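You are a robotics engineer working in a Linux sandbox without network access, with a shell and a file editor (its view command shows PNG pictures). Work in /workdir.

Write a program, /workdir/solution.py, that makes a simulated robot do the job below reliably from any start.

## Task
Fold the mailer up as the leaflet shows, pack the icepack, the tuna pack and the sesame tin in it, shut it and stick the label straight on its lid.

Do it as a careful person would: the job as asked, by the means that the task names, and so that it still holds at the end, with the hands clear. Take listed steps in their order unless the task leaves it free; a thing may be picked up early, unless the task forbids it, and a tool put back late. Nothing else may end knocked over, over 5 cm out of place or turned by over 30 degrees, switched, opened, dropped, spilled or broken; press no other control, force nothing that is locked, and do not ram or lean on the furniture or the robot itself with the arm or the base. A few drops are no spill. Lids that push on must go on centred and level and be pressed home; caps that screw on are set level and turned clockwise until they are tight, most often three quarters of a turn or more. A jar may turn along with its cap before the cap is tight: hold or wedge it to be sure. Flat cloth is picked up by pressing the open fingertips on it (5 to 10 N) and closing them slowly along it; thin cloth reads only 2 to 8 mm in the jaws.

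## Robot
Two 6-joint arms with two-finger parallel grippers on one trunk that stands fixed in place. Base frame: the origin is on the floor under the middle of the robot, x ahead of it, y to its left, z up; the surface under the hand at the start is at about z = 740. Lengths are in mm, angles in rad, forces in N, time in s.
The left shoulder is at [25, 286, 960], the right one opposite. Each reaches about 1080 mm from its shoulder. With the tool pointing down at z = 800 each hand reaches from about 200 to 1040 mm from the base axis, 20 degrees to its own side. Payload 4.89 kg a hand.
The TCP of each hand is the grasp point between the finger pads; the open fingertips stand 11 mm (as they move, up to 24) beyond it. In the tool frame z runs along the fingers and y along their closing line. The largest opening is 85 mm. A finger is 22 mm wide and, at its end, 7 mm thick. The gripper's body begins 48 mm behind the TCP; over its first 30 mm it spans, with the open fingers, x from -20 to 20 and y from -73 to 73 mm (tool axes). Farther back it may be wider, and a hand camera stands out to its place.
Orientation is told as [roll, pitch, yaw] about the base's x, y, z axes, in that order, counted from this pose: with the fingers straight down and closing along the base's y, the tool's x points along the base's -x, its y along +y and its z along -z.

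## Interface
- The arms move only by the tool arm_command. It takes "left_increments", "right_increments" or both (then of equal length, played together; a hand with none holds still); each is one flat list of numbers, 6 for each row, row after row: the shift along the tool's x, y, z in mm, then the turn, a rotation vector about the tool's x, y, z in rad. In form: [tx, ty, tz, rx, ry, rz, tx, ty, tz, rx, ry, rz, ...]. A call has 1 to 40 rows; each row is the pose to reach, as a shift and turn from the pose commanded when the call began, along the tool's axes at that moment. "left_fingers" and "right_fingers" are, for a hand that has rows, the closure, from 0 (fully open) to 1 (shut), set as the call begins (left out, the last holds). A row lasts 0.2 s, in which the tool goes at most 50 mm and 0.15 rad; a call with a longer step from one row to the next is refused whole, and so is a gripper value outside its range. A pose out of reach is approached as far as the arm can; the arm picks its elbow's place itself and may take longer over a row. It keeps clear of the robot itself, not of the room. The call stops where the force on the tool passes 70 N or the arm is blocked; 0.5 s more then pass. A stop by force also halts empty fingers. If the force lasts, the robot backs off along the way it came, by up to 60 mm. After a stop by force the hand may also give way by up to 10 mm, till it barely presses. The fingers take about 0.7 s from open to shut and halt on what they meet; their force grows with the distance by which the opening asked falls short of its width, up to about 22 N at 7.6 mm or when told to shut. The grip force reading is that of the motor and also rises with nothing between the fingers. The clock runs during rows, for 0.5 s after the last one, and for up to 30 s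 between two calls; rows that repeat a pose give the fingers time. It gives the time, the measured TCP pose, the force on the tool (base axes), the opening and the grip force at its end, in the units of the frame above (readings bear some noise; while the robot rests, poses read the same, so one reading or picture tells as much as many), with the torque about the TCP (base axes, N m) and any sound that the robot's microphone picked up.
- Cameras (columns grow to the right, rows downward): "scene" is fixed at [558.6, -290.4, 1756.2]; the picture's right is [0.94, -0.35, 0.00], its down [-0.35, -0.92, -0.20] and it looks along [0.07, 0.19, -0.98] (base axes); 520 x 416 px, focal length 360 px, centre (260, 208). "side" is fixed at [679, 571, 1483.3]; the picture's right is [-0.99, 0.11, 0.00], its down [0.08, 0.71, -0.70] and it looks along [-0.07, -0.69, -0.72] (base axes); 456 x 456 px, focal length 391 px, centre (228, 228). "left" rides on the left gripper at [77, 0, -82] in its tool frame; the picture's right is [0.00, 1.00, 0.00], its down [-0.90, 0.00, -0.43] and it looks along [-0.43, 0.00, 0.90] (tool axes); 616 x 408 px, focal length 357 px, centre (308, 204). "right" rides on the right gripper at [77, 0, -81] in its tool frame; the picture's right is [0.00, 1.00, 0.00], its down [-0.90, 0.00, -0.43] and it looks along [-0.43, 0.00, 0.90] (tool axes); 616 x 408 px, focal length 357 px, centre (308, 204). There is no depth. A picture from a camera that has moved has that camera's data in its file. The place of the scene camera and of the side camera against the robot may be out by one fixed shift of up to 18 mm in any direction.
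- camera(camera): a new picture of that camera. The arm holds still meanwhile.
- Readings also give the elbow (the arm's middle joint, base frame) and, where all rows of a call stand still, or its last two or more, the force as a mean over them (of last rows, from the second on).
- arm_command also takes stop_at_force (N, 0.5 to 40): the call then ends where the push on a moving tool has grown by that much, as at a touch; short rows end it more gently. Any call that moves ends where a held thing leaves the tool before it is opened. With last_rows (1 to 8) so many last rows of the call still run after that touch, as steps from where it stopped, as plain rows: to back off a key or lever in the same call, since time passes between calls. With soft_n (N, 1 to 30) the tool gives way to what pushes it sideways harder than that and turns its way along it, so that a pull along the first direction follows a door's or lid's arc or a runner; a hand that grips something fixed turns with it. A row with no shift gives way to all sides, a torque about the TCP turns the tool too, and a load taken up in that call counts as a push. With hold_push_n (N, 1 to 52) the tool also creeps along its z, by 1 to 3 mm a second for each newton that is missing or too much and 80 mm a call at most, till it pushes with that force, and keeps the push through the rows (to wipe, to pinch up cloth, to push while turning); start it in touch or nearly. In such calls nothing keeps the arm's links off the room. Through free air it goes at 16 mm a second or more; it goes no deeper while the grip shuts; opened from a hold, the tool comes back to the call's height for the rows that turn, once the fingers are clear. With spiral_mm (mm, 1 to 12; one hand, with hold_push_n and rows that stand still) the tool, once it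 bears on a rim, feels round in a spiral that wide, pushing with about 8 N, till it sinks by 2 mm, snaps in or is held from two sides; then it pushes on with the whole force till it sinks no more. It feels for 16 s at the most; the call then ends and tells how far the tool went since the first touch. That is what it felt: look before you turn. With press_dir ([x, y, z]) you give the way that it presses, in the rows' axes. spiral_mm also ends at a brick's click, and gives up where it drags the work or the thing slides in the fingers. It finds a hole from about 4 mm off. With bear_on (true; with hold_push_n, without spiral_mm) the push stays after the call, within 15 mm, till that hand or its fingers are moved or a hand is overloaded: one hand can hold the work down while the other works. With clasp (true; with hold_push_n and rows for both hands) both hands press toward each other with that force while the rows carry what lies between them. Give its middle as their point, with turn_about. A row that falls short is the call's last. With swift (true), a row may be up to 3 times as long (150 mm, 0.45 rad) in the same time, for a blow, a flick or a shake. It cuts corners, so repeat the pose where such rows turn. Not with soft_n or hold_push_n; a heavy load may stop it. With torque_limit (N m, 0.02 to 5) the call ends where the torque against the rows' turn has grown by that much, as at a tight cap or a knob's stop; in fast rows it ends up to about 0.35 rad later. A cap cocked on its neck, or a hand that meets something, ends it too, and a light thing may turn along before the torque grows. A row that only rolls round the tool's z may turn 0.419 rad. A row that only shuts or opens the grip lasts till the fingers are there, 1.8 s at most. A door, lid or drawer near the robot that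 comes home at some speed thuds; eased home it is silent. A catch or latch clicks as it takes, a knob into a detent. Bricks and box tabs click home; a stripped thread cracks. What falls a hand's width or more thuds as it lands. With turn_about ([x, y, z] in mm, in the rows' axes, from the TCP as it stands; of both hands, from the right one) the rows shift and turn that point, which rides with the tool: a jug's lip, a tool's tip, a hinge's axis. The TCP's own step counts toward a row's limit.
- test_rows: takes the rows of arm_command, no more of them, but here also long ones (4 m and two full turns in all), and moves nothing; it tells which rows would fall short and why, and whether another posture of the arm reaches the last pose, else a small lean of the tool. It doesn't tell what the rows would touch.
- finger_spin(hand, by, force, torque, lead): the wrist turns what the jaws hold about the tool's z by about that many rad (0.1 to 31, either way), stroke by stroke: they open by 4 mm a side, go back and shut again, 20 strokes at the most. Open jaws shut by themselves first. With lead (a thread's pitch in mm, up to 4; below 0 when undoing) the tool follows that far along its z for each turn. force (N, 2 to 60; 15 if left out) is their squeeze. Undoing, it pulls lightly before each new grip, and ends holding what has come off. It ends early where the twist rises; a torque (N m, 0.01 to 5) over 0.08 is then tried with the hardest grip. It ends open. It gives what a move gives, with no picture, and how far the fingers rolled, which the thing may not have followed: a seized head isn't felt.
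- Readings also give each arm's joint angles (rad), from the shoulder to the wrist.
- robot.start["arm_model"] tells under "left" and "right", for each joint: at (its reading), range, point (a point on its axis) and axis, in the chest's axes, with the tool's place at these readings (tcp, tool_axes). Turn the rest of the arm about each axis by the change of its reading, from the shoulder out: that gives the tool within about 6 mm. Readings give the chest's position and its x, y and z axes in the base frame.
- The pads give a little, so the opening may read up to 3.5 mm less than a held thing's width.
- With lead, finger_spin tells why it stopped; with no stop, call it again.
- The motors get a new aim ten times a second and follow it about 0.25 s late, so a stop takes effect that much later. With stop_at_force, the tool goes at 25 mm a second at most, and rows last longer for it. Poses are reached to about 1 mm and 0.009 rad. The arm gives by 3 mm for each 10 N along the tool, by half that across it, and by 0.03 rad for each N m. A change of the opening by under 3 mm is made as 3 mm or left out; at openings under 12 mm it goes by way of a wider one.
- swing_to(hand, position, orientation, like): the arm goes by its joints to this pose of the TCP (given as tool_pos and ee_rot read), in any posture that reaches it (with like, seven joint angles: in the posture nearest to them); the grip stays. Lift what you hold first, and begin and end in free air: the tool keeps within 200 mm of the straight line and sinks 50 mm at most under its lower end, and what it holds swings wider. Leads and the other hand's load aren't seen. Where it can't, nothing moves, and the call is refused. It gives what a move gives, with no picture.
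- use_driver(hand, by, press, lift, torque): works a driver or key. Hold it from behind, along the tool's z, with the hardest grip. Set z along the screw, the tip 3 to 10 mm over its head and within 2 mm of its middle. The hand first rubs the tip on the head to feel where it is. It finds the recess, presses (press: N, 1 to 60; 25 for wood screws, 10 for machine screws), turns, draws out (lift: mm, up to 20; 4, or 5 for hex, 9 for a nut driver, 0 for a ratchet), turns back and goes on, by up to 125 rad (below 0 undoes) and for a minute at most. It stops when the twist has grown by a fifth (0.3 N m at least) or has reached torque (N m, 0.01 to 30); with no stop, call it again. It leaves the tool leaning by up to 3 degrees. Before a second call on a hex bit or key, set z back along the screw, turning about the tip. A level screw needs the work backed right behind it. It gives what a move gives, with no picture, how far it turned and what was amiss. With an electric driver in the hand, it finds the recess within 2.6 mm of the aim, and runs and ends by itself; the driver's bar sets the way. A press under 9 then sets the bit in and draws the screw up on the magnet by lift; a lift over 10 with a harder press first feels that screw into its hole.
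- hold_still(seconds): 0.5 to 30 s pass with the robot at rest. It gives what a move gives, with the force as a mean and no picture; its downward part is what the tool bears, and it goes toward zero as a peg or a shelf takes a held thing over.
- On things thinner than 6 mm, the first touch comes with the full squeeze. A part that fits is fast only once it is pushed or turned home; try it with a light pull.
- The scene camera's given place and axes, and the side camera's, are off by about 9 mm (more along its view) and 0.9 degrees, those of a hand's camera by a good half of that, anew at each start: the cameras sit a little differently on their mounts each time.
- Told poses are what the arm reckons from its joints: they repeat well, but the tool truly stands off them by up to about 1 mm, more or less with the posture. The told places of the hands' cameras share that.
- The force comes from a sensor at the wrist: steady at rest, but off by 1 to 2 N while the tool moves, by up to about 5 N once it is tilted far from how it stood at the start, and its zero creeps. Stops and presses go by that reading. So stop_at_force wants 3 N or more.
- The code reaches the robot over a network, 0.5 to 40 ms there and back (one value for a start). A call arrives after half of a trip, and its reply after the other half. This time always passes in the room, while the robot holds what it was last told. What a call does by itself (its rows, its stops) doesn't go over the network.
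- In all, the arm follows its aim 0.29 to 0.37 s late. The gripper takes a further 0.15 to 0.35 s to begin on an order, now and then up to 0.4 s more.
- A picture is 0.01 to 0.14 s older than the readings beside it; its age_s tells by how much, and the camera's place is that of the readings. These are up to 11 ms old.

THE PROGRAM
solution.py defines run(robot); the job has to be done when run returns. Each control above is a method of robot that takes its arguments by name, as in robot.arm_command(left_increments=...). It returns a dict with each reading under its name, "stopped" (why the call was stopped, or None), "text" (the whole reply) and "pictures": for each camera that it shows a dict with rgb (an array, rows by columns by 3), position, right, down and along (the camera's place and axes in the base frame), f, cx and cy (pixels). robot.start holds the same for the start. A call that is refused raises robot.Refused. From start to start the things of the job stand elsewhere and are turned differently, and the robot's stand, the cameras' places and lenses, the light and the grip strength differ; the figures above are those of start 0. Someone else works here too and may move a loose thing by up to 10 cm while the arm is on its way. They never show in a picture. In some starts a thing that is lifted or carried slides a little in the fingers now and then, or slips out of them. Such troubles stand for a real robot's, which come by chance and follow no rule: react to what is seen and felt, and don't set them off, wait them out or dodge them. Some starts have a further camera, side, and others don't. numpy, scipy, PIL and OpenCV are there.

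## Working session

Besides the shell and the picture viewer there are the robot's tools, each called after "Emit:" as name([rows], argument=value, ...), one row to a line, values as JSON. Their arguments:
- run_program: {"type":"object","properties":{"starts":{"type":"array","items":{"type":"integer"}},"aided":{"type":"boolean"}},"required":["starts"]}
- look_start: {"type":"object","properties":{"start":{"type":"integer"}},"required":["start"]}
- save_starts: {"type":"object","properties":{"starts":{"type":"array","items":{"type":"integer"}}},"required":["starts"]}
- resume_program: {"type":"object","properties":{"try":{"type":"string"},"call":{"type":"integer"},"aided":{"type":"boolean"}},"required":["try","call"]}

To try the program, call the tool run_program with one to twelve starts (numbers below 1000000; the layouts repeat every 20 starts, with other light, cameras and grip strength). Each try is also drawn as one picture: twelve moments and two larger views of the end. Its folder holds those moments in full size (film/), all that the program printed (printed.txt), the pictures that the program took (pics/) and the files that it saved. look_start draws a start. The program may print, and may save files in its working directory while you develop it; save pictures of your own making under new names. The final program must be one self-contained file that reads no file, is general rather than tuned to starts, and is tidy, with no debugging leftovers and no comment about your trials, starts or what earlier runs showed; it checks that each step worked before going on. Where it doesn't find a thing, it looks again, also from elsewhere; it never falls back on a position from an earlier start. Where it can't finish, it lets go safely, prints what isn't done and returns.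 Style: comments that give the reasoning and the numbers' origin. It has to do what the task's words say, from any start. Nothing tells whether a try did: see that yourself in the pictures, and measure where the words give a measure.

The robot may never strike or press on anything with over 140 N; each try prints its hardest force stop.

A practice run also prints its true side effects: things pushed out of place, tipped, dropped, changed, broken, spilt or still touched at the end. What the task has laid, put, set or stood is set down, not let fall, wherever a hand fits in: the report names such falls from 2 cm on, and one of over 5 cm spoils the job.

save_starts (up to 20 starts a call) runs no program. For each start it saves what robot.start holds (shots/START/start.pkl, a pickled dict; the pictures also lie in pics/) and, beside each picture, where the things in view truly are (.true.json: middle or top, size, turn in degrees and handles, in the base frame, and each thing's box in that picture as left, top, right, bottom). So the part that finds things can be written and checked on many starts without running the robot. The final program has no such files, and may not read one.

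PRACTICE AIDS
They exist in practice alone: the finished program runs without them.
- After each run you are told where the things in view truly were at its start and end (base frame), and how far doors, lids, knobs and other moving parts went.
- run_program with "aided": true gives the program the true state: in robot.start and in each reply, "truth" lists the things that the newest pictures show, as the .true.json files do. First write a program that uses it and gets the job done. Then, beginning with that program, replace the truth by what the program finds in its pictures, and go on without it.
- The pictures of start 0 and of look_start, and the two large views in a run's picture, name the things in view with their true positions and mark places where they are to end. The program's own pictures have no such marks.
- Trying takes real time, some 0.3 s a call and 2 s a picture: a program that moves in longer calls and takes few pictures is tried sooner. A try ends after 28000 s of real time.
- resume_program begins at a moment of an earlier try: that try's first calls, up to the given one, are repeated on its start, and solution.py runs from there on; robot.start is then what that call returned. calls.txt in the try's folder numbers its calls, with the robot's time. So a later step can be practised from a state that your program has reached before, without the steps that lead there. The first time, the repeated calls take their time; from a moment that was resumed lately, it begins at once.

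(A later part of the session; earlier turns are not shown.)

```bash
cd /workdir && cat dev/s1*.py dev/s2*.py dev/s3*.py dev/s4*.py dev/s5*.py
```

```text
def back_wall(b):
    e=EX; Hn=V(51.5,-102,1.5); RH=lean(0,50)
    n_in=unit((-0.945,0.326,0)); R=frame(-unit(UP-n_in*np.tan(rad(5))),x=(0.326,0.945,0))
    b.go({H:[Q((-10,140,100),RH,-UP)],W:[Q((120,-150,180),lean(0,0,(-1,1,0)),-UP)]},{H:0,W:45})
    b.hold(-10,156,RH,45)
    off=b.edge_lift(Hn,e,155.5,n_in,R,51,5,via=[Q((190,-105,120),R,-UP)])
    b.rel(W,(30,-40,10),gap=0); b.log('free')
    def Rp(a): return lean(np.interp(a,(40,90,125,150),(0,15,12,0)),np.interp(a,(50,110),(-50,-20)),(0,1,0))
    def push(a,r=195,y=-50,out=1.5): return Q(arc(V(51.5,y,1.5),e,a,r,out),Rp(a),inward(e,max(a,90)))
    def under(a): return P(arc(V(51.5,np.interp(a,(40,90),(-58,-50)),1.5),e,a,195,14),Rp(a))
    b.mv(W,[P((246,-105,100),Rp(0)),P((246,-95,16),Rp(0)),P((246,-58,16),Rp(0))],step=25,hold=1); b.log('under')
    b.mv(W,[under(a) for a in np.arange(12,86,6)]+[push(a) for a in np.arange(90,121,6)],step=25,hold=1); b.log('120')
    b.mv(W,[push(120,150,-30),push(120,80,10),push(120,58,20)],step=20,hold=1); b.log('slid')
    a=120
    def over(a): p,R=push(a,58,20); return p-UP*np.interp(a,(137,146),(0,8)),R
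    for A in (136,144,152,160):
        b.mv(W,[over(x) for x in np.arange(a+4,A+1,4)],step=6,hold=3); b.log(A); a=A
    b.snap('side')
    b.mv(W,[over(a) for a in np.arange(154,119,-6)]+[push(120,80,0),push(120,150,-30),push(120)]+[push(a) for a in np.arange(112,79,-8)]+[push(80,y=-130)],step=20,hold=1)
    b.log('done'); b.snap('scene','side'); b.log('done')
def front_wall(b,peak=154):
    e=-EX; y=30; Hn=V(-51.5,y,1.5)
    R=lean(-5,0,(0,-1,0))
    b.go({W:[Q((60,-190,190),lean(0,-15,(-1,1,0)),-UP),Q((-80,-120,170),lean(0,0,(-1,0,0)),-UP)]},{W:47})
    b.unhold(); b.hold(0,66,lean(0,50),45)
    off=b.edge_lift(Hn,e,70.5,EX,R,39,12,gap=47)
    fake(b,FW=14); b.log('free',off=off)
    def Rp(a): return lean(np.interp(a,(50,85,110),(-30,-5,-5)),0,(0,-1,0))
    def push(a,off,r=56,y=0): return P(arc(V(-51.5,y,1.5),e,a,r,1.5),Rp(a),off)
    b.mv(W,[P((-135,y,30),Rp(0),off),P((-133,y,5),Rp(0),off),P((-112,y,5),Rp(0),off)],step=12)
    b.mv(W,[push(a,off,np.interp(a,(10,40),(60,56)),np.interp(a,(30,80),(y,0))) for a in np.arange(10,111,7)]+[push(a,off) for a in np.arange(101,51,-7)]+[push(52,off,100)],step=12,hold=1); b.log('back',off=off)
    b.unhold(); b.hold(10,156,lean(0,50),45)
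    def R2(a): return lean(np.interp(a,(60,100,150),(-45,-30,-25)),0,(0,-1,0))
    def over(a): return Q(arc(V(-51.5,20,1.5),e,a,57,1.5)-UP*np.interp(a,(137,146),(0,8)),R2(a),inward(e,max(a,70)))
    p,R=over(35); b.mv(W,[(p+V(-40,0,40),R),(p+V(-25,0,0),R),(p,R)],gap=0,hold=1); a=35
    dx=0
    for A in (136,141,146,150,peak):
        b.mv(W,[(over(x)[0]+EX*dx,over(x)[1]) for x in np.linspace(a,A,int((A-a)/5)+2)[1:]],step=8,hold=2); b.log(A); a=A
        dx+=0.2*(b.F(W)[0]+2)-0.8*(A>140)
    b.mv(W,[over(a) for a in np.arange(peak-6,70,-6)],step=10,hold=1)
    b.rel(W,(-30,0,60)); b.log('done')
def ear(b,sx,peak=162):
    """sx=+1 back ear, -1 front ear, on the worker's side."""
    def ps(t):
        r=np.interp(t,(60,100),(42,34)); z=np.interp(t,(60,100),(22,15)); ly=np.interp(t,(60,100),(-60,-55))
        d=V(-sx*np.sin(rad(t)),-np.cos(rad(t)),0); n=V(sx*np.cos(rad(t)),-np.sin(rad(t)),0)
        R=lean(sx*np.interp(t,(0,90,160),(25,0,-10)),ly,(-1,0,0))
        c=V(sx*52.5,-85,z)+d*r+n*1.5
        s=support(R,-n); tip=R@(V(0,0,22)-s)
        c[2]-=tip[2]
        return P(c,R,s)
    p,R=ps(-40)
    b.mv(W,[(V(p[0]*0.6,p[1]-90,p[2]+70),R),(p+V(0,-45,10),R),(p,R)],gap=0)
    b.mv(W,[ps(t) for t in np.arange(-30,91,10)],step=12,hold=1); b.log('90')
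    b.mv(W,[ps(t) for t in np.linspace(100,peak,8)],step=12,hold=3); b.log(peak)
    b.mv(W,[ps(t) for t in np.linspace(peak-10,70,9)],step=12,hold=1)
    b.rel(W,(0,-50,30)); b.log('ear')
def pinch_front(b,via=()):
    R=lean(0,30,(0,1,0)); off=(0,0,tipz(3)); p=V(-51.5,45,48)
    b.mv(H,list(via)+[P(p+V(-3,25,60),R,off)],gap=58); b.sync(H)
    b.mv(H,[P(p+V(-3,10,20),R,off),P(p,R,off)],step=15,hold=1)
    b.mv(H,[P(p,R,off)],gap=3 if type(b.r).__name__=='Fake' else 0,hold=5); b.log('pinched',[H])
def side_wall(b,x=-8):
    e=-EY; Hn=V(x,-88.5,1.5); T=V(x,-83,72); p0,R0_=b.aim(H); piv=V(0,88.5,0)
    def rolled(a): t=rx(-rad(a)); return piv+t@(p0-piv),t@R0_
    Ru=lean(0,-50)
    b.mv(W,[P((x,-275,60),Ru)],gap=0)
    if type(b.r).__name__=='Fake':
        b.r.put(**{'Rout' if b.m>0 else 'Lout':18}); b.mv(W,[P((x,-255,10),Ru),P((x,-212,10),Ru)],step=15)
    else:
        b.go({H:[rolled(4),rolled(8)],W:[P((x,-260,30),Ru),P((x,-255,10),Ru)]},step=12,hold=1); b.log('rolled',[H])
        b.mv(W,[P((x,-212,10),Ru)],step=15)
    def up(a,g=0): return P(arc(Hn,e,a,122,8 if g==0 else 14),lean(np.interp(a,(30,80),(0,-8)),np.interp(a,(25,70),(-50,-15))),(0,g/2,tipz(g)))
    A=np.arange(10,65,6)
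    b.go({W:[up(a) for a in A],H:[rolled(np.interp(a,(10,40),(8,0))*(type(b.r).__name__!='Fake')) for a in A]},step=15,hold=1); b.log('up',[W,H])
    def ps(p,g,ly): return P(p,lean(-8,ly),(0,g/2,tipz(g)))
    p,R=up(64); q,_=up(64,85)
    b.mv(W,[(p,R),((p+q)/2,R),(q,R)],gap=85,hold=2); b.log('opened')
    b.mv(W,[up(a,85) for a in np.arange(72,91,9)]+[ps(arc(T,e,a,53,np.interp(a,(100,170),(14,2))),85,-15) for a in np.arange(100,191,10)],step=20,hold=1); b.log('190')
    for a,r in ((205,54),(220,55),(235,55),(250,54),(262,54)):
        p=arc(V(x,-81.5,71),e,a,r,1.5); ly=np.interp(a,(190,250),(-15,0)); g=(p[1]+90.5)/np.cos(rad(ly))
        b.mv(W,[ps(p,g,ly)],gap=g,step=4,hold=1)
    b.mv(W,[ps((x,-80,18),10,0)],gap=0,hold=4); b.log('pinch')
    b.rel(W,(0,0,-28),step=3.5,hold=2); b.log('slip')
    b.mv(W,[b.at(W)],step=5); b.mv(W,[b.aim(W)],gap=30,hold=3)
    R=lean(-5,0); b.mv(W,[P((x,-84,95),lean(-8,0))]); b.log('open')
    b.mv(W,[Q((0,-84,84),R,-UP)],gap=0,hold=3)
    b.mv(W,[Q((0,-84,z),R,-UP) for z in (76,73,70,67)],step=3,hold=2); b.log('seat')
    b.rel(W,(0,0,30),step=10)
def nudge(b,to=108):
    R=lean(12,-20); Hn=V(51.5,-35,1.5)
    def ps(a,out=1.5): return Q(arc(Hn,EX,a,205,out),R,-EX)
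    p,_=ps(68)
    b.mv(W,[(V(30,-190,230),R),(p+V(0,-80,50),R),(p,R)]+[ps(a) for a in np.arange(74,to+1,6)],gap=0,hold=1); b.log('nudge')
    b.mv(W,[ps(a) for a in np.arange(to-6,79,-6)],step=15); b.rel(W,(0,-130,30)); b.log('nudged')
def park(b,h):
    s=1 if h==H else -1
    b.mv(h,[P((-10,s*230,170),lean(0,s*40))])
def unpinch_front(b):
    b.mv(H,[b.aim(H)],gap=30,hold=2); b.rel(H,(0,35,60)); b.mv(H,[P((-50,130,170),lean(0,35,(-1,1,0))),P((-10,230,170),lean(0,40))])
LH=V(51.5,0,71)
def lidpose(lam,pose):
    L=ry(-rad(lam)); return LH+L@pose[0],L@pose[1]
def bend_lid(b,to=-75):
    def ps(lam,out=1.5):
        R=lean(np.interp(lam,(-75,0),(-10,-35)),-15,(0,-1,0)); L=ry(-rad(lam))
        return Q(LH+L@V(-out,-20,88),R,L@EX)
    p,R=ps(0,25)
    b.mv(W,[(p+V(-20,-60,0),R),(p,R)],gap=0)
    b.mv(W,[ps(a) for a in np.arange(0,to-1,-7.5)],step=15,hold=1); b.log('bent')
    b.mv(W,[ps(a) for a in np.arange(to+7.5,-10,7.5)],step=15,hold=1); b.rel(W,(-30,-60,20)); b.log('lid')
def pack(b,name,k,wid):
    t=b.TT[name]; c=V(*t['centre']); c[2]=740; a=rad(t['yaw']); e=V(np.cos(a),np.sin(a),0)
    if e[1]<0: e=-e
    tilt,s=(17,38) if k==0 else (0,0)
    R=frame(-(UP+e*np.tan(rad(tilt))),x=e); g=wid+16; off=(0,0,tipz(wid))
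    def wp(z): return b.local(P(c+e*s+UP*z,R,off))
    b.mv(W,[wp(190),wp(40)],gap=g,hold=1); b.mv(W,[wp(13)],step=8,hold=2); f0=b.F(W)
    b.mv(W,[wp(13)],gap=wid-8,hold=4); b.log('grip',off=off); b.mv(W,[wp(30),wp(190)],hold=4); print('weight',b.F(W)-f0)
    R=lean(0,0,(0,-1,0)); y=-s
    b.mv(W,[P((-10,-150,190),R,off),P((-10,y,170),R,off),P((0,y,110),R,off),P((0,y,55),R,off)],hold=2); b.log('over',off=off)
    for z in ((43,39,36,33),(39,35,32,29),(47,45,43))[k]:
        b.mv(W,[P((0,y,z),R,off)],step=3,hold=2); b.log(z,[W,H],off)
        if abs(b.F(W)[2])>4: break
    b.rel(W,(0,0,3 if k==0 else 1),hold=1); b.mv(W,[b.aim(W)],gap=wid+4,hold=3); b.log('let',off=off)
    b.mv(W,[P((0,y,90),R,off),P((-10,y,170),R,off)],step=15); b.snap(W); print(b.TT[name]['centre'],b.TT[name]['yaw'],b.TT[name]['tilt'])
    b.mv(W,[P((-10,-150,190),R,off)])
def isfake(b): return type(b.r).__name__=='Fake'
def one_finger(R,g,side,d):
    """Point (tool axes) of the finger on the given side that is foremost along d."""
    sg=np.sign(R[:,1]@side); t=tipz(g)
    pts=np.array([(sx*x,sg*(g/2+y),t-z) for sx in (1,-1) for x,y,z in ((9,0,0),(11,0,2),(9,6.5,0),(11,6.5,2),(7.5,13,6.5))])
    h=pts@(R.T@d); w=np.exp((h-h.max())/0.7); p=w@pts/w.sum()
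    return p+(R.T@d)*(h.max()-p@(R.T@d))
def hold_top(b,via=(),n=38):
    R=lean(0,25,(0,1,0)); off=(-4.5,0,tipz(64)); p=V(-5,90,73.5)
    b.mv(H,list(via)+[P(p+V(0,20,50),R,off),P(p+UP*8,R,off)],gap=64,hold=1); b.sync(H)
    b.mv(H,[P(p+UP*(1 if isfake(b) else 0),R,off)],step=4)
    b.mv(H,[b.aim(H)],hold=8,hold_push_n=n,bear_on=True,press=-UP); b.log('held',[H],off)
def tuck(b,lam,via=(),peak=122):
    R=lean(0,-45,(0,-1,0)); off=(0,0,tipz(3)); C=V(0,0,100)
    def ps(t,back=0):
        T=ry(-rad(t)); p,_=P(V(0,-42,135)-R[:,2]*back,R,off); return lidpose(lam-np.interp(t,(66,peak),(0,22)),(C+T@(p-C),T@R))
    b.mv(W,list(via)+[ps(0,70)],gap=45); b.mv(W,[ps(0)],step=20,hold=1); b.mv(W,[ps(0)],gap=3*isfake(b),hold=4); b.log('tuck pinched')
    b.mv(W,[ps(t) for t in np.linspace(0,peak,18)[1:]],hold=2); b.log('peak')
    b.mv(W,[ps(t) for t in np.linspace(peak,66,9)[1:]],hold=1); b.mv(W,[ps(66)],gap=30,hold=2); b.mv(W,[ps(66,70)]); b.log('tuck')
def wing(b,lam,via=(),last=12):
    R1=lean(0,-62,(0,0,-1)); C=V(0,-79,0); off=(0,0,tipz(3))
    def turned(w,back=0):
        T=rz(-rad(w)); p,_=P(V(0,-79-32,52)-R1[:,2]*back,R1,off); return lidpose(lam,(C+T@(p-C),T@R1))
    b.mv(W,list(via)+[turned(0,60)],gap=45); b.mv(W,[turned(0)],step=20,hold=1); b.mv(W,[turned(0)],gap=3*isfake(b),hold=4); b.log('wing pinched')
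    b.mv(W,[turned(t) for t in np.linspace(0,120,17)[1:]],hold=2); b.log('peak')
    b.mv(W,[turned(t) for t in np.linspace(120,64,9)[1:]],hold=1); b.mv(W,[turned(64)],gap=30,hold=2); b.mv(W,[turned(64,65)]); b.log('half')
    R=lean(0,-70,(0,0,-1))
    def ps(w,g,r=47,out=0):
        d=V(-np.sin(rad(w)),-np.cos(rad(w)),0); n=V(-np.cos(rad(w)),np.sin(rad(w)),0)
        s=one_finger(R,g,-EX,n); c=V(0,-79,58)+d*r-n*1.5-EY*out; c[2]-=(R@V(-s[0],0,0))[2]
        return lidpose(lam,P(c,R,s))
    b.mv(W,[turned(30,75),ps(50,55,out=50)],gap=55)
    b.mv(W,[ps(w,55) for w in np.arange(50,91,10)],step=12,hold=1); b.log('90')
    b.mv(W,[ps(w,55) for w in np.arange(100,131,10)],step=12)
    for w,g in ((145,43),(157,31),(164,20)): b.mv(W,[ps(w,g)],gap=g,step=5,hold=1); b.log(w)
    p=lidpose(lam,P((1.5-last/2,-79+48,62),R,(-9,0,tipz(last)))); b.mv(W,[p],gap=last,step=3,hold=3); b.log('squeezed')
    b.mv(W,[ps(150,35)],gap=35,step=5,hold=1); b.mv(W,[ps(w,55) for w in (130,115,100,85)]+[ps(85,55,out=70)],gap=55,step=15); b.log('wing')
def shut(b,lam0,via=(),y=0):
    cam=(0,-1,0)
    def on_lid(lam,r): return LH+ry(-rad(lam))@V(1.5,y,r)
    def a_only(lam,lx,g=85,r=82):
        R=lean(lx,0,cam); off=(0,np.sign(R[:,1]@EX)*g/2,tipz(g)); p=on_lid(lam,r)
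        p=p+R@V(0,np.sign(off[1]),0)*max(0,(on_lid(lam,101.5)-p)@R[:,1]*np.sign(off[1]))
        return P(p,R,off)
    def vee(lam,tau,dA,dB):
        A=on_lid(lam,100-dA); B=LH+ry(-rad(lam))@(V(0,y,100)+ry(-rad(tau))@V(1.5,0,dB)); d=A-B; g=np.linalg.norm(d)
        R=lean(-np.degrees(np.arctan2(d[2],d[0])),0,cam); return P((A+B)/2,R,(0,0,tipz(g))),g
    p,R=a_only(lam0-9,5)
    b.mv(W,list(via)+[(p+V(-10,-60,90),R),(p+UP*70,R)],gap=85); b.mv(W,[(p,R)],step=20)
    b.mv(W,[a_only(l,np.interp(l,(0,43),(5,12))) for l in np.linspace(lam0,43,14)],step=15,hold=1); b.log('43')
    b.mv(W,[a_only(43,12,72,78)],gap=72,step=4,hold=1); b.mv(W,[a_only(43,10,62,74)],gap=62,step=4,hold=1)
    for tau,dA,dB in ((85,28,44),(103,32,42),(118,35,40)):
        p,g=vee(43,tau,dA,dB); b.mv(W,[p],gap=g,step=5,hold=1); b.log(tau)
    b.snap('side')
    b.mv(W,[vee(l,118,35,40)[0] for l in (47,51,55)],step=5); b.log('55')
    p,g=vee(61,112,35,38); b.mv(W,[p],step=5,hold=1); b.log('61')
    b.mv(W,[a_only(62,-5,60,66)],gap=60,step=5,hold=1); b.mv(W,[a_only(63,3,85,68)],gap=85,step=6,hold=1); b.log('in')
    b.mv(W,[a_only(l,3,85,70) for l in np.arange(66,91,4)],step=6,hold=1); b.log('90')
    for k in range(3):
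        b.rel(W,(0,0,-2),hold=2); b.log('press')
        if b.F(W)[2]>12 or isfake(b): break
    b.rel(W,(0,0,60),step=8,hold=3); b.log('free')
```

Emit:
resume_program(try="runs/032_start3", call=197, aided=true)

```text
start 3: the program ran to its end; ended at 558 s after 75 calls; force stops 0; side effects: none; picture: runs/034_start3/film.png
truly, at the start (base frame, mm): mailer middle [530.0, -29.0, 741.0], turned -93.0 degrees; icepack middle [795.0, 201.0, 752.0], turned -140.0 degrees; mailer inside top [534.0, -29.0, 743.0], turned -93.0 degrees; tuna pack middle [689.0, 328.0, 752.0], turned -140.0 degrees; sesame tin middle [742.0, 265.0, 752.0], turned -140.0 degrees; label middle [595.0, -463.0, 815.0], turned -75.0 degrees; mailer right back ear middle [609.0, -141.0, 741.0], turned to 0.0 degrees (shut 90.0, open 0.0); mailer right inner wall middle [520.0, -228.0, 741.0], turned to -0.0 degrees (shut 90.0, open 0.0); mailer right wall top middle [521.0, -191.0, 741.0], turned to -0.0 degrees (shut 90.0, open 0.0); mailer right lid wing middle [695.0, -141.0, 741.0], turned to 0.0 degrees (shut 90.0, open 0.0); mailer right outer wall middle [523.0, -153.0, 741.0], turned to -0.0 degrees (shut 90.0, open 0.0); goods tray middle [742.0, 265.0, 744.0], turned -140.0 degrees; label feeder middle [653.0, -447.0, 777.0], turned -75.0 degrees; mailer back wall middle [616.0, -34.0, 741.0], turned to -0.0 degrees (shut 90.0, open 0.0); mailer right front ear middle [439.0, -132.0, 741.0], turned to -0.0 degrees (shut 90.0, open 0.0); mailer lid middle [701.0, -38.0, 741.0], turned to -0.0 degrees (shut 90.0, open 0.0)
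truly, at the end (base frame, mm): mailer middle [531.0, -31.0, 741.0], turned -93.0 degrees; tuna pack middle [532.0, -31.0, 767.0], turned -93.0 degrees; sesame tin middle [531.0, -31.0, 783.0], turned -93.0 degrees; label middle [595.0, -463.0, 815.0], turned -75.0 degrees; mailer tuck flap middle [479.0, -28.0, 892.0], turned to -11.9 degrees (shut 90.0, open 0.0); mailer left lid wing middle [531.0, 46.0, 819.0], turned to 90.6 degrees (shut 90.0, open 0.0); mailer left wall top middle [535.0, 54.0, 811.0], turned to 90.7 degrees (shut 90.0, open 0.0); mailer lid middle [541.0, -31.0, 840.0], turned to 54.5 degrees (shut 90.0, open 0.0); mailer front wall middle [479.0, -28.0, 776.0], turned to 89.9 degrees (shut 90.0, open 0.0); mailer left outer wall middle [535.0, 58.0, 777.0], turned to 89.6 degrees (shut 90.0, open 0.0); mailer left inner wall middle [535.0, 51.0, 777.0], turned to 88.7 degrees (shut 90.0, open 0.0); mailer right lid wing middle [523.0, -107.0, 819.0], turned to 90.9 degrees (shut 90.0, open 0.0); mailer right wall top middle [527.0, -116.0, 811.0], turned to 92.0 degrees (shut 90.0, open 0.0); mailer right front ear middle [498.0, -114.0, 775.0], turned to 89.5 degrees (shut 90.0, open 0.0); mailer right inner wall middle [527.0, -112.0, 777.0], turned to 87.4 degrees (shut 90.0, open 0.0); mailer right outer wall middle [526.0, -119.0, 777.0], turned to 89.6 degrees (shut 90.0, open 0.0)
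truly, parts that move: mailer right back ear turns from 90 (shut) to 0 (open) degrees: 0 at the start, 0 to 89.5 on the way, 89.5 at the end; mailer right inner wall turns from 90 (shut) to 0 (open) degrees: -0 at the start, -0 to 87.4 on the way, 87.4 at the end; mailer right wall top turns from 90 (shut) to 0 (open) degrees: -0 at the start, -0 to 92.1 on the way, 92 at the end; mailer right lid wing turns from 90 (shut) to 0 (open) degrees: 0 at the start, 0 to 167.5 on the way, 90.9 at the end; mailer right outer wall turns from 90 (shut) to 0 (open) degrees: -0 at the start, -0 to 89.6 on the way, 89.6 at the end; mailer back wall turns from 90 (shut) to 0 (open) degrees: -0 at the start, -0 to 91 on the way, 90.3 at the end; mailer right front ear turns from 90 (shut) to 0 (open) degrees: -0 at the start, -0 to 89.5 on the way, 89.5 at the end; mailer lid turns from 90 (shut) to 0 (open) degrees: -0 at the start, -54.2 to 91 on the way, 54.5 at the end
 1.] -93 t0 LID=-34 Lwing=91
[wing pinched] t=481 |W [80.8 -111.4 113.9] F[-0. -0.4 -0.6] g3.2 |M[-1. -0. 1.] -93 t0 Lwing=91
[peak] t=489 |W [58.1 -62. 131.8] F[-1. 0.4 2.7] g3.2 |M[-1. -1. 2.] -93 t0 LID=-34 TUCK=62 Rwing=119
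[half] t=494 |W [31.5 -118.5 183.9] F[-0.2 -0. 0. ] g29.9 |M[-1. -0. 2.] -93 t0 Lwing=91 Rwing=61
[90] t=500 |W [70.4 -79.8 126.4] F[0.3 -1.2 -1.5] g54.8 |M[-1. -0. 2.] -93 t0 LID=-32 TUCK=62 Rwing=88
[145] t=503 |W [77.9 -42.9 121.7] F[-0.3 -2.1 -1.6] g43.2 |M[-1. 1. 2.] -92 t0 LID=-34 TUCK=62 Rwing=140
[157] t=504 |W [80.6 -38.7 120.8] F[-0.3 -1.6 -0.8] g31.3 |M[-1. 1. 2.] -92 t0 LID=-37 TUCK=62 Rwing=150
[164] t=505 |W [80.5 -36.8 120.7] F[-0.7 -1.4 -1. ] g20.3 |M[-1. 1. 2.] -92 t0 LID=-37 TUCK=62 Rwing=157
[squeezed] t=506 |W [78.2 -34.4 118. ] F[0.4 -1.9 -0.7] g12.8 |M[-1. 1. 2.] -92 t0 LID=-34 TUCK=62 Rwing=168
[wing] t=510 |W [71.5 -154.4 125.8] F[-0.4 -0.1 -1.9] g55.7 |M[-1. -0. 2.] -93 t0 Lwing=91 Rwing=91
[held] t=519 |H [-4. 90. 70.5] F[-3.7 -0.6 30.3] g66.4 |M[-1. -0. 2.] -93 t0 LID=-34 Lwing=91 Rwing=91
[43] t=531 |W [-48.1 -0.5 131.9] F[-4.9 -3. 7.4] g85.3 |M[-1. -0. 1.] -93 t0 LID=45 TUCK=-19 Lwing=91 Rwing=91
[85] t=536 |W [-24.3 -0.1 119.3] F[-1.8 -3.7 3.7] g56.3 |M[-1. -0. 2.] -93 t0 LID=56 TUCK=-51 Lwing=91 Rwing=91
[103] t=537 |W [-17.4 -0.2 115.6] F[-2.7 -4. 4.1] g49.3 |M[-1. -0. 2.] -93 t0 LID=61 TUCK=-57 Lwing=91 Rwing=91
[118] t=538 |W [-12.3 -0.2 113.5] F[-5.5 -2.1 5.4] g41.5 |M[-1. -0. 1.] -93 t0 LID=65 TUCK=-58 Lwing=91 Rwing=91
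[55] t=540 |W [-19.7 -0.4 99.7] F[-3.6 -0.6 3.5] g41.5 |M[0. 0. 1.] -93 t0 LID=77 TUCK=-58 Lwing=91 Rwing=91
[61] t=541 |W [-23.6 -0.2 92.4] F[-3.3 -2.6 3.2] g41.2 |M[0. 0. 1.] -93 t0 LID=80 TUCK=-60 Lwing=91 Rwing=91
[in] t=544 |W [-51.8 0.1 93.5] F[-2.6 -2.2 2.1] g85.3 |M[0. 0. 1.] -93 t0 LID=73 TUCK=-61 Lwing=91 Rwing=91
[90] t=546 |W [-62.3 0.3 62.8] F[-2.5 0.4 2.5] g85.5 |M[0. 0. 1.] -93 t0 LID=90 TUCK=-30 Lwing=91
[press] t=548 |W [-61.8 0.2 62.1] F[-3.7 -0.1 5.4] g85.5 |M[0. 0. 1.] -93 t0 LID=90 TUCK=-30 Lwing=91
[press] t=549 |W [-61.4 0.2 61.7] F[-4. -0.5 8.4] g85.5 |M[0. 0. 1.] -93 t0 LID=90 TUCK=-29 Lwing=91
[press] t=550 |W [-60.8 0.4 61.2] F[-4.2 -3.3 12.6] g85.5 |M[0. 0. 1.] -93 t0 LID=91 TUCK=-29 Lwing=91
[free] t=553 |W [-61.5 -0. 116.1] F[-0.5 -0.5 -1.2] g85.3 |M[0. 0. 1.] -93 t0 LID=54 TUCK=-12 Lwing=91 Rwing=91
(let go, going on)
pose [530.8 -31. ] -2.9
[end] t=558 |W [-61.1 -0. 115.6] F[-0.4 -0.4 -1.2] g85.3 |M[0. 0. 1.] -93 t0 LID=54 TUCK=-12 Lwing=91 Rwing=91
```

```bash
cd /workdir && head -c 3500 runs/034_start3/printed.txt; ls runs/034_start3 runs/034_start3/pics runs/034_start3/film; tail -n 80 runs/034_start3/calls.txt | cut -c1-110
```

```text
[tuck pinched] t=411 |W [127.9 -42.3 182.1] F[1.5 0.1 1.1] g2.9 |M[0. -0. 2.] -93 t0 LID=-34
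[peak] t=415 |W [102.1 -42.6 142.9] F[-0. -1.2 5.2] g2.9 |M[-1. 0. 2.] -93 t0 LID=-54 TUCK=121
[tuck] t=421 |W [63.8 -91. 225. ] F[-0.5 0.1 0.5] g29.9 |M[0. -0. 2.] -93 t0 TUCK=62
[wing pinched] t=429 |W [80.6 -111.7 113.8] F[0.6 0.1 1.9] g3.2 |M[0. -0. 2.] -93 t0 
[peak] t=436 |W [57.8 -61.8 131.8] F[-2.5 1.9 4.7] g2.9 |M[0. -1. 2.] -92 t0 LID=-33 TUCK=62 Lwing=119
[half] t=442 |W [31.5 -118.2 184.4] F[-0.5 -0.1 -0.2] g29.9 |M[0. -0. 2.] -93 t0 Lwing=61
[90] t=448 |W [69.6 -80.1 126.7] F[0.6 -0.9 1.3] g54.8 |M[0. -0. 2.] -93 t0 LID=-32 Lwing=88
[145] t=450 |W [78.3 -43.1 121.9] F[0.3 -1.5 1.7] g43.2 |M[0. 1. 2.] -93 t0 LID=-34 TUCK=62 Lwing=141
[157] t=451 |W [79.9 -38.5 121. ] F[-0.1 -1.1 1.3] g31.3 |M[0. 1. 2.] -93 t0 LID=-36 TUCK=62 Lwing=151
[164] t=452 |W [80.5 -36.8 121.1] F[0.2 -0.7 1.2] g18.0 |M[0. 1. 2.] -93 t0 LID=-36 TUCK=62 Lwing=160
[squeezed] t=454 |W [78.3 -34.4 117.4] F[0.5 -0.3 2.5] g12.5 |M[0. -0. 2.] -93 t0 LID=-35 TUCK=62 Lwing=168
[wing] t=458 |W [71.4 -154. 126.2] F[0.6 0.5 1.7] g55.7 |M[0. -0. 2.] -93 t0 Lwing=91
[pinched] t=474 |H [-51.4 45.4 48.4] F[-0.1 -0.3 0.6] g2.9 |M[-1. -0. 1.] -93 t0 LID=-34 Lwing=91
[wing pinched] t=481 |W [80.8 -111.4 113.9] F[-0. -0.4 -0.6] g3.2 |M[-1. -0. 1.] -93 t0 Lwing=91
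[peak] t=489 |W [58.1 -62. 131.8] F[-1. 0.4 2.7] g3.2 |M[-1. -1. 2.] -93 t0 LID=-34 TUCK=62 Rwing=119
[half] t=494 |W [31.5 -118.5 183.9] F[-0.2 -0. 0. ] g29.9 |M[-1. -0. 2.] -93 t0 Lwing=91 Rwing=61
[90] t=500 |W [70.4 -79.8 126.4] F[0.3 -1.2 -1.5] g54.8 |M[-1. -0. 2.] -93 t0 LID=-32 TUCK=62 Rwing=88
[145] t=503 |W [77.9 -42.9 121.7] F[-0.3 -2.1 -1.6] g43.2 |M[-1. 1. 2.] -92 t0 LID=-34 TUCK=62 Rwing=140
[157] t=504 |W [80.6 -38.7 120.8] F[-0.3 -1.6 -0.8] g31.3 |M[-1. 1. 2.] -92 t0 LID=-37 TUCK=62 Rwing=150
[164] t=505 |W [80.5 -36.8 120.7] F[-0.7 -1.4 -1. ] g20.3 |M[-1. 1. 2.] -92 t0 LID=-37 TUCK=62 Rwing=157
[squeezed] t=506 |W [78.2 -34.4 118. ] F[0.4 -1.9 -0.7] g12.8 |M[-1. 1. 2.] -92 t0 LID=-34 TUCK=62 Rwing=168
[wing] t=510 |W [71.5 -154.4 125.8] F[-0.4 -0.1 -1.9] g55.7 |M[-1. -0. 2.] -93 t0 Lwing=91 Rwing=91
[held] t=519 |H [-4. 90. 70.5] F[-3.7 -0.6 30.3] g66.4 |M[-1. -0. 2.] -93 t0 LID=-34 Lwing=91 Rwing=91
[43] t=531 |W [-48.1 -0.5 131.9] F[-4.9 -3. 7.4] g85.3 |M[-1. -0. 1.] -93 t0 LID=45 TUCK=-19 Lwing=91 Rwing=91
[85] t=536 |W [-24.3 -0.1 119.3] F[-1.8 -3.7 3.7] g56.3 |M[-1. -0. 2.] -93 t0 LID=56 TUCK=-51 Lwing=91 Rwing=91
[103] t=537 |W [-17.4 -0.2 115.6] F[-2.7 -4. 4.1] g49.3 |M[-1. -0. 2.] -93 t0 LID=61 TUCK=-57 Lwing=91 Rwing=91
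[118] t=538 |W [-12.3 -0.2 113.5] F[-5.5 -2.1 5.4] g41.5 |M[-1. -0. 1.] -93 t0 LID=65 TUCK=-58 Lwing=91 Rwing=91
[55] t=540 |W [-19.7 -0.4 99.7] F[-3.6 -0.6 3.5] g41.5 |M[0. 0. 1.] -93 t0 LID=77 TUCK=-58 Lwing=91 Rwing=91
[61] t=541 |W [-23.6 -0.2 92.4] F[-3.3 -2.6 3.2] g41.2 |M[0. 0. 1.] -93 t0 LID=80 TUCK=-60 Lwing=91 Rwing=91
[in] t=544 |W [-51.8 0.1 93.5] F[-2.6 -2.2 2.1] g85.3 |M[0. 0. 1.] -93 t0 LID=73 TUCK=-61 Lwing=91 Rwing=91
[90] t=546 |W [-62.3 0.3 62.8] F[-2.5 0.4 2.5] g85.5 |M[0. 0. 1.] -93 t0 LID=90 TUCK=-30 Lwing=91
[press] t=548 |W [-61.8 0.2 62.1] F[-3.7 -0.1 5.4] g85.5 |M[0. 0. 1.] -93 t0 LID=90 TUCK=-30 Lwing=91
[press] t=549 |W [-61.4 0.2 61.7] F[-4. -0.5 8.4] g85.5 |M[0. 0. 1.] -93 t0 LID=90 TUCK=-29 Lwing=91
[press] t=550 |W [-60.8 0.4 61.2] F[-4.2 -3.3 12.6] g85.5 |M[0. 0. 1.] -93 t0 LID=91 TUCK=-29 Lwing=91
[free] t=553 |W [-61.5 -0. 116.1] F[-0.5 -0.5 -1.2]runs/034_start3:
calls.txt
film
film.png
out.pkl
pics
printed.txt
solution.py

runs/034_start3/film:
00_315s.png
01_332s.png
02_350s.png
03_368s.png
04_392s.png
05_415s.png
06_462s.png
07_489s.png
08_515s.png
09_543s.png
10_558s.png
11_558s.png

runs/034_start3/pics:
294_side.json
294_side.png
309_side.json
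309_side.png
320_side.json
320_side.png
321_right.json
321_right.png
324_scene.json
324_scene.png
193 396.9 s arm_command
194 398.8 s arm_command
195 401.4 s arm_command
196 401.5 s camera
197 403.1 s arm_command
198 406.6 s arm_command
199 408.2 s arm_command
200 410.7 s arm_command
201 415.2 s arm_command
202 417.7 s arm_command
203 419.5 s arm_command
204 420.6 s arm_command
205 424.9 s arm_command
206 426.4 s arm_command
207 428.6 s arm_command
208 436.1 s arm_command
209 438.6 s arm_command
210 440.9 s arm_command
211 442.2 s arm_command
212 444.9 s arm_command
213 447.5 s arm_command
214 449.0 s arm_command
215 450.3 s arm_command
216 451.3 s arm_command
217 452.4 s arm_command
218 454.1 s arm_command
219 455.3 s arm_command
220 457.8 s arm_command
221 460.3 s arm_command
222 462.1 s arm_command
223 463.2 s arm_command
224 466.5 s arm_command
225 469.8 s arm_command
226 471.6 s arm_command
227 474.3 s arm_command
228 477.2 s arm_command
229 478.6 s arm_command
230 481.1 s arm_command
231 488.6 s arm_command
232 491.1 s arm_command
233 493.4 s arm_command
234 494.4 s arm_command
235 497.3 s arm_command
236 500.0 s arm_command
237 501.4 s arm_command
238 502.7 s arm_command
239 503.8 s arm_command
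240 504.9 s arm_command
241 506.5 s arm_command
242 507.8 s arm_command
243 510.2 s arm_command
244 510.3 s camera
245 512.4 s arm_command
246 513.5 s arm_command
247 515.1 s arm_command
248 516.4 s arm_command
249 518.9 s arm_command
250 526.1 s arm_command
251 527.5 s arm_command
252 531.4 s arm_command
253 532.9 s arm_command
254 534.1 s arm_command
255 535.6 s arm_command
256 536.9 s arm_command
257 538.0 s arm_command
258 538.0 s camera
259 539.9 s arm_command
260 541.1 s arm_command
261 542.8 s arm_command
262 544.3 s arm_command
263 546.5 s arm_command
264 547.8 s arm_command
265 549.1 s arm_command
266 550.4 s arm_command
267 553.2 s arm_command
268 553.2 s camera
269 553.3 s camera
270 555.0 s arm_command
271 557.6 s arm_command
272 557.7 s camera
```

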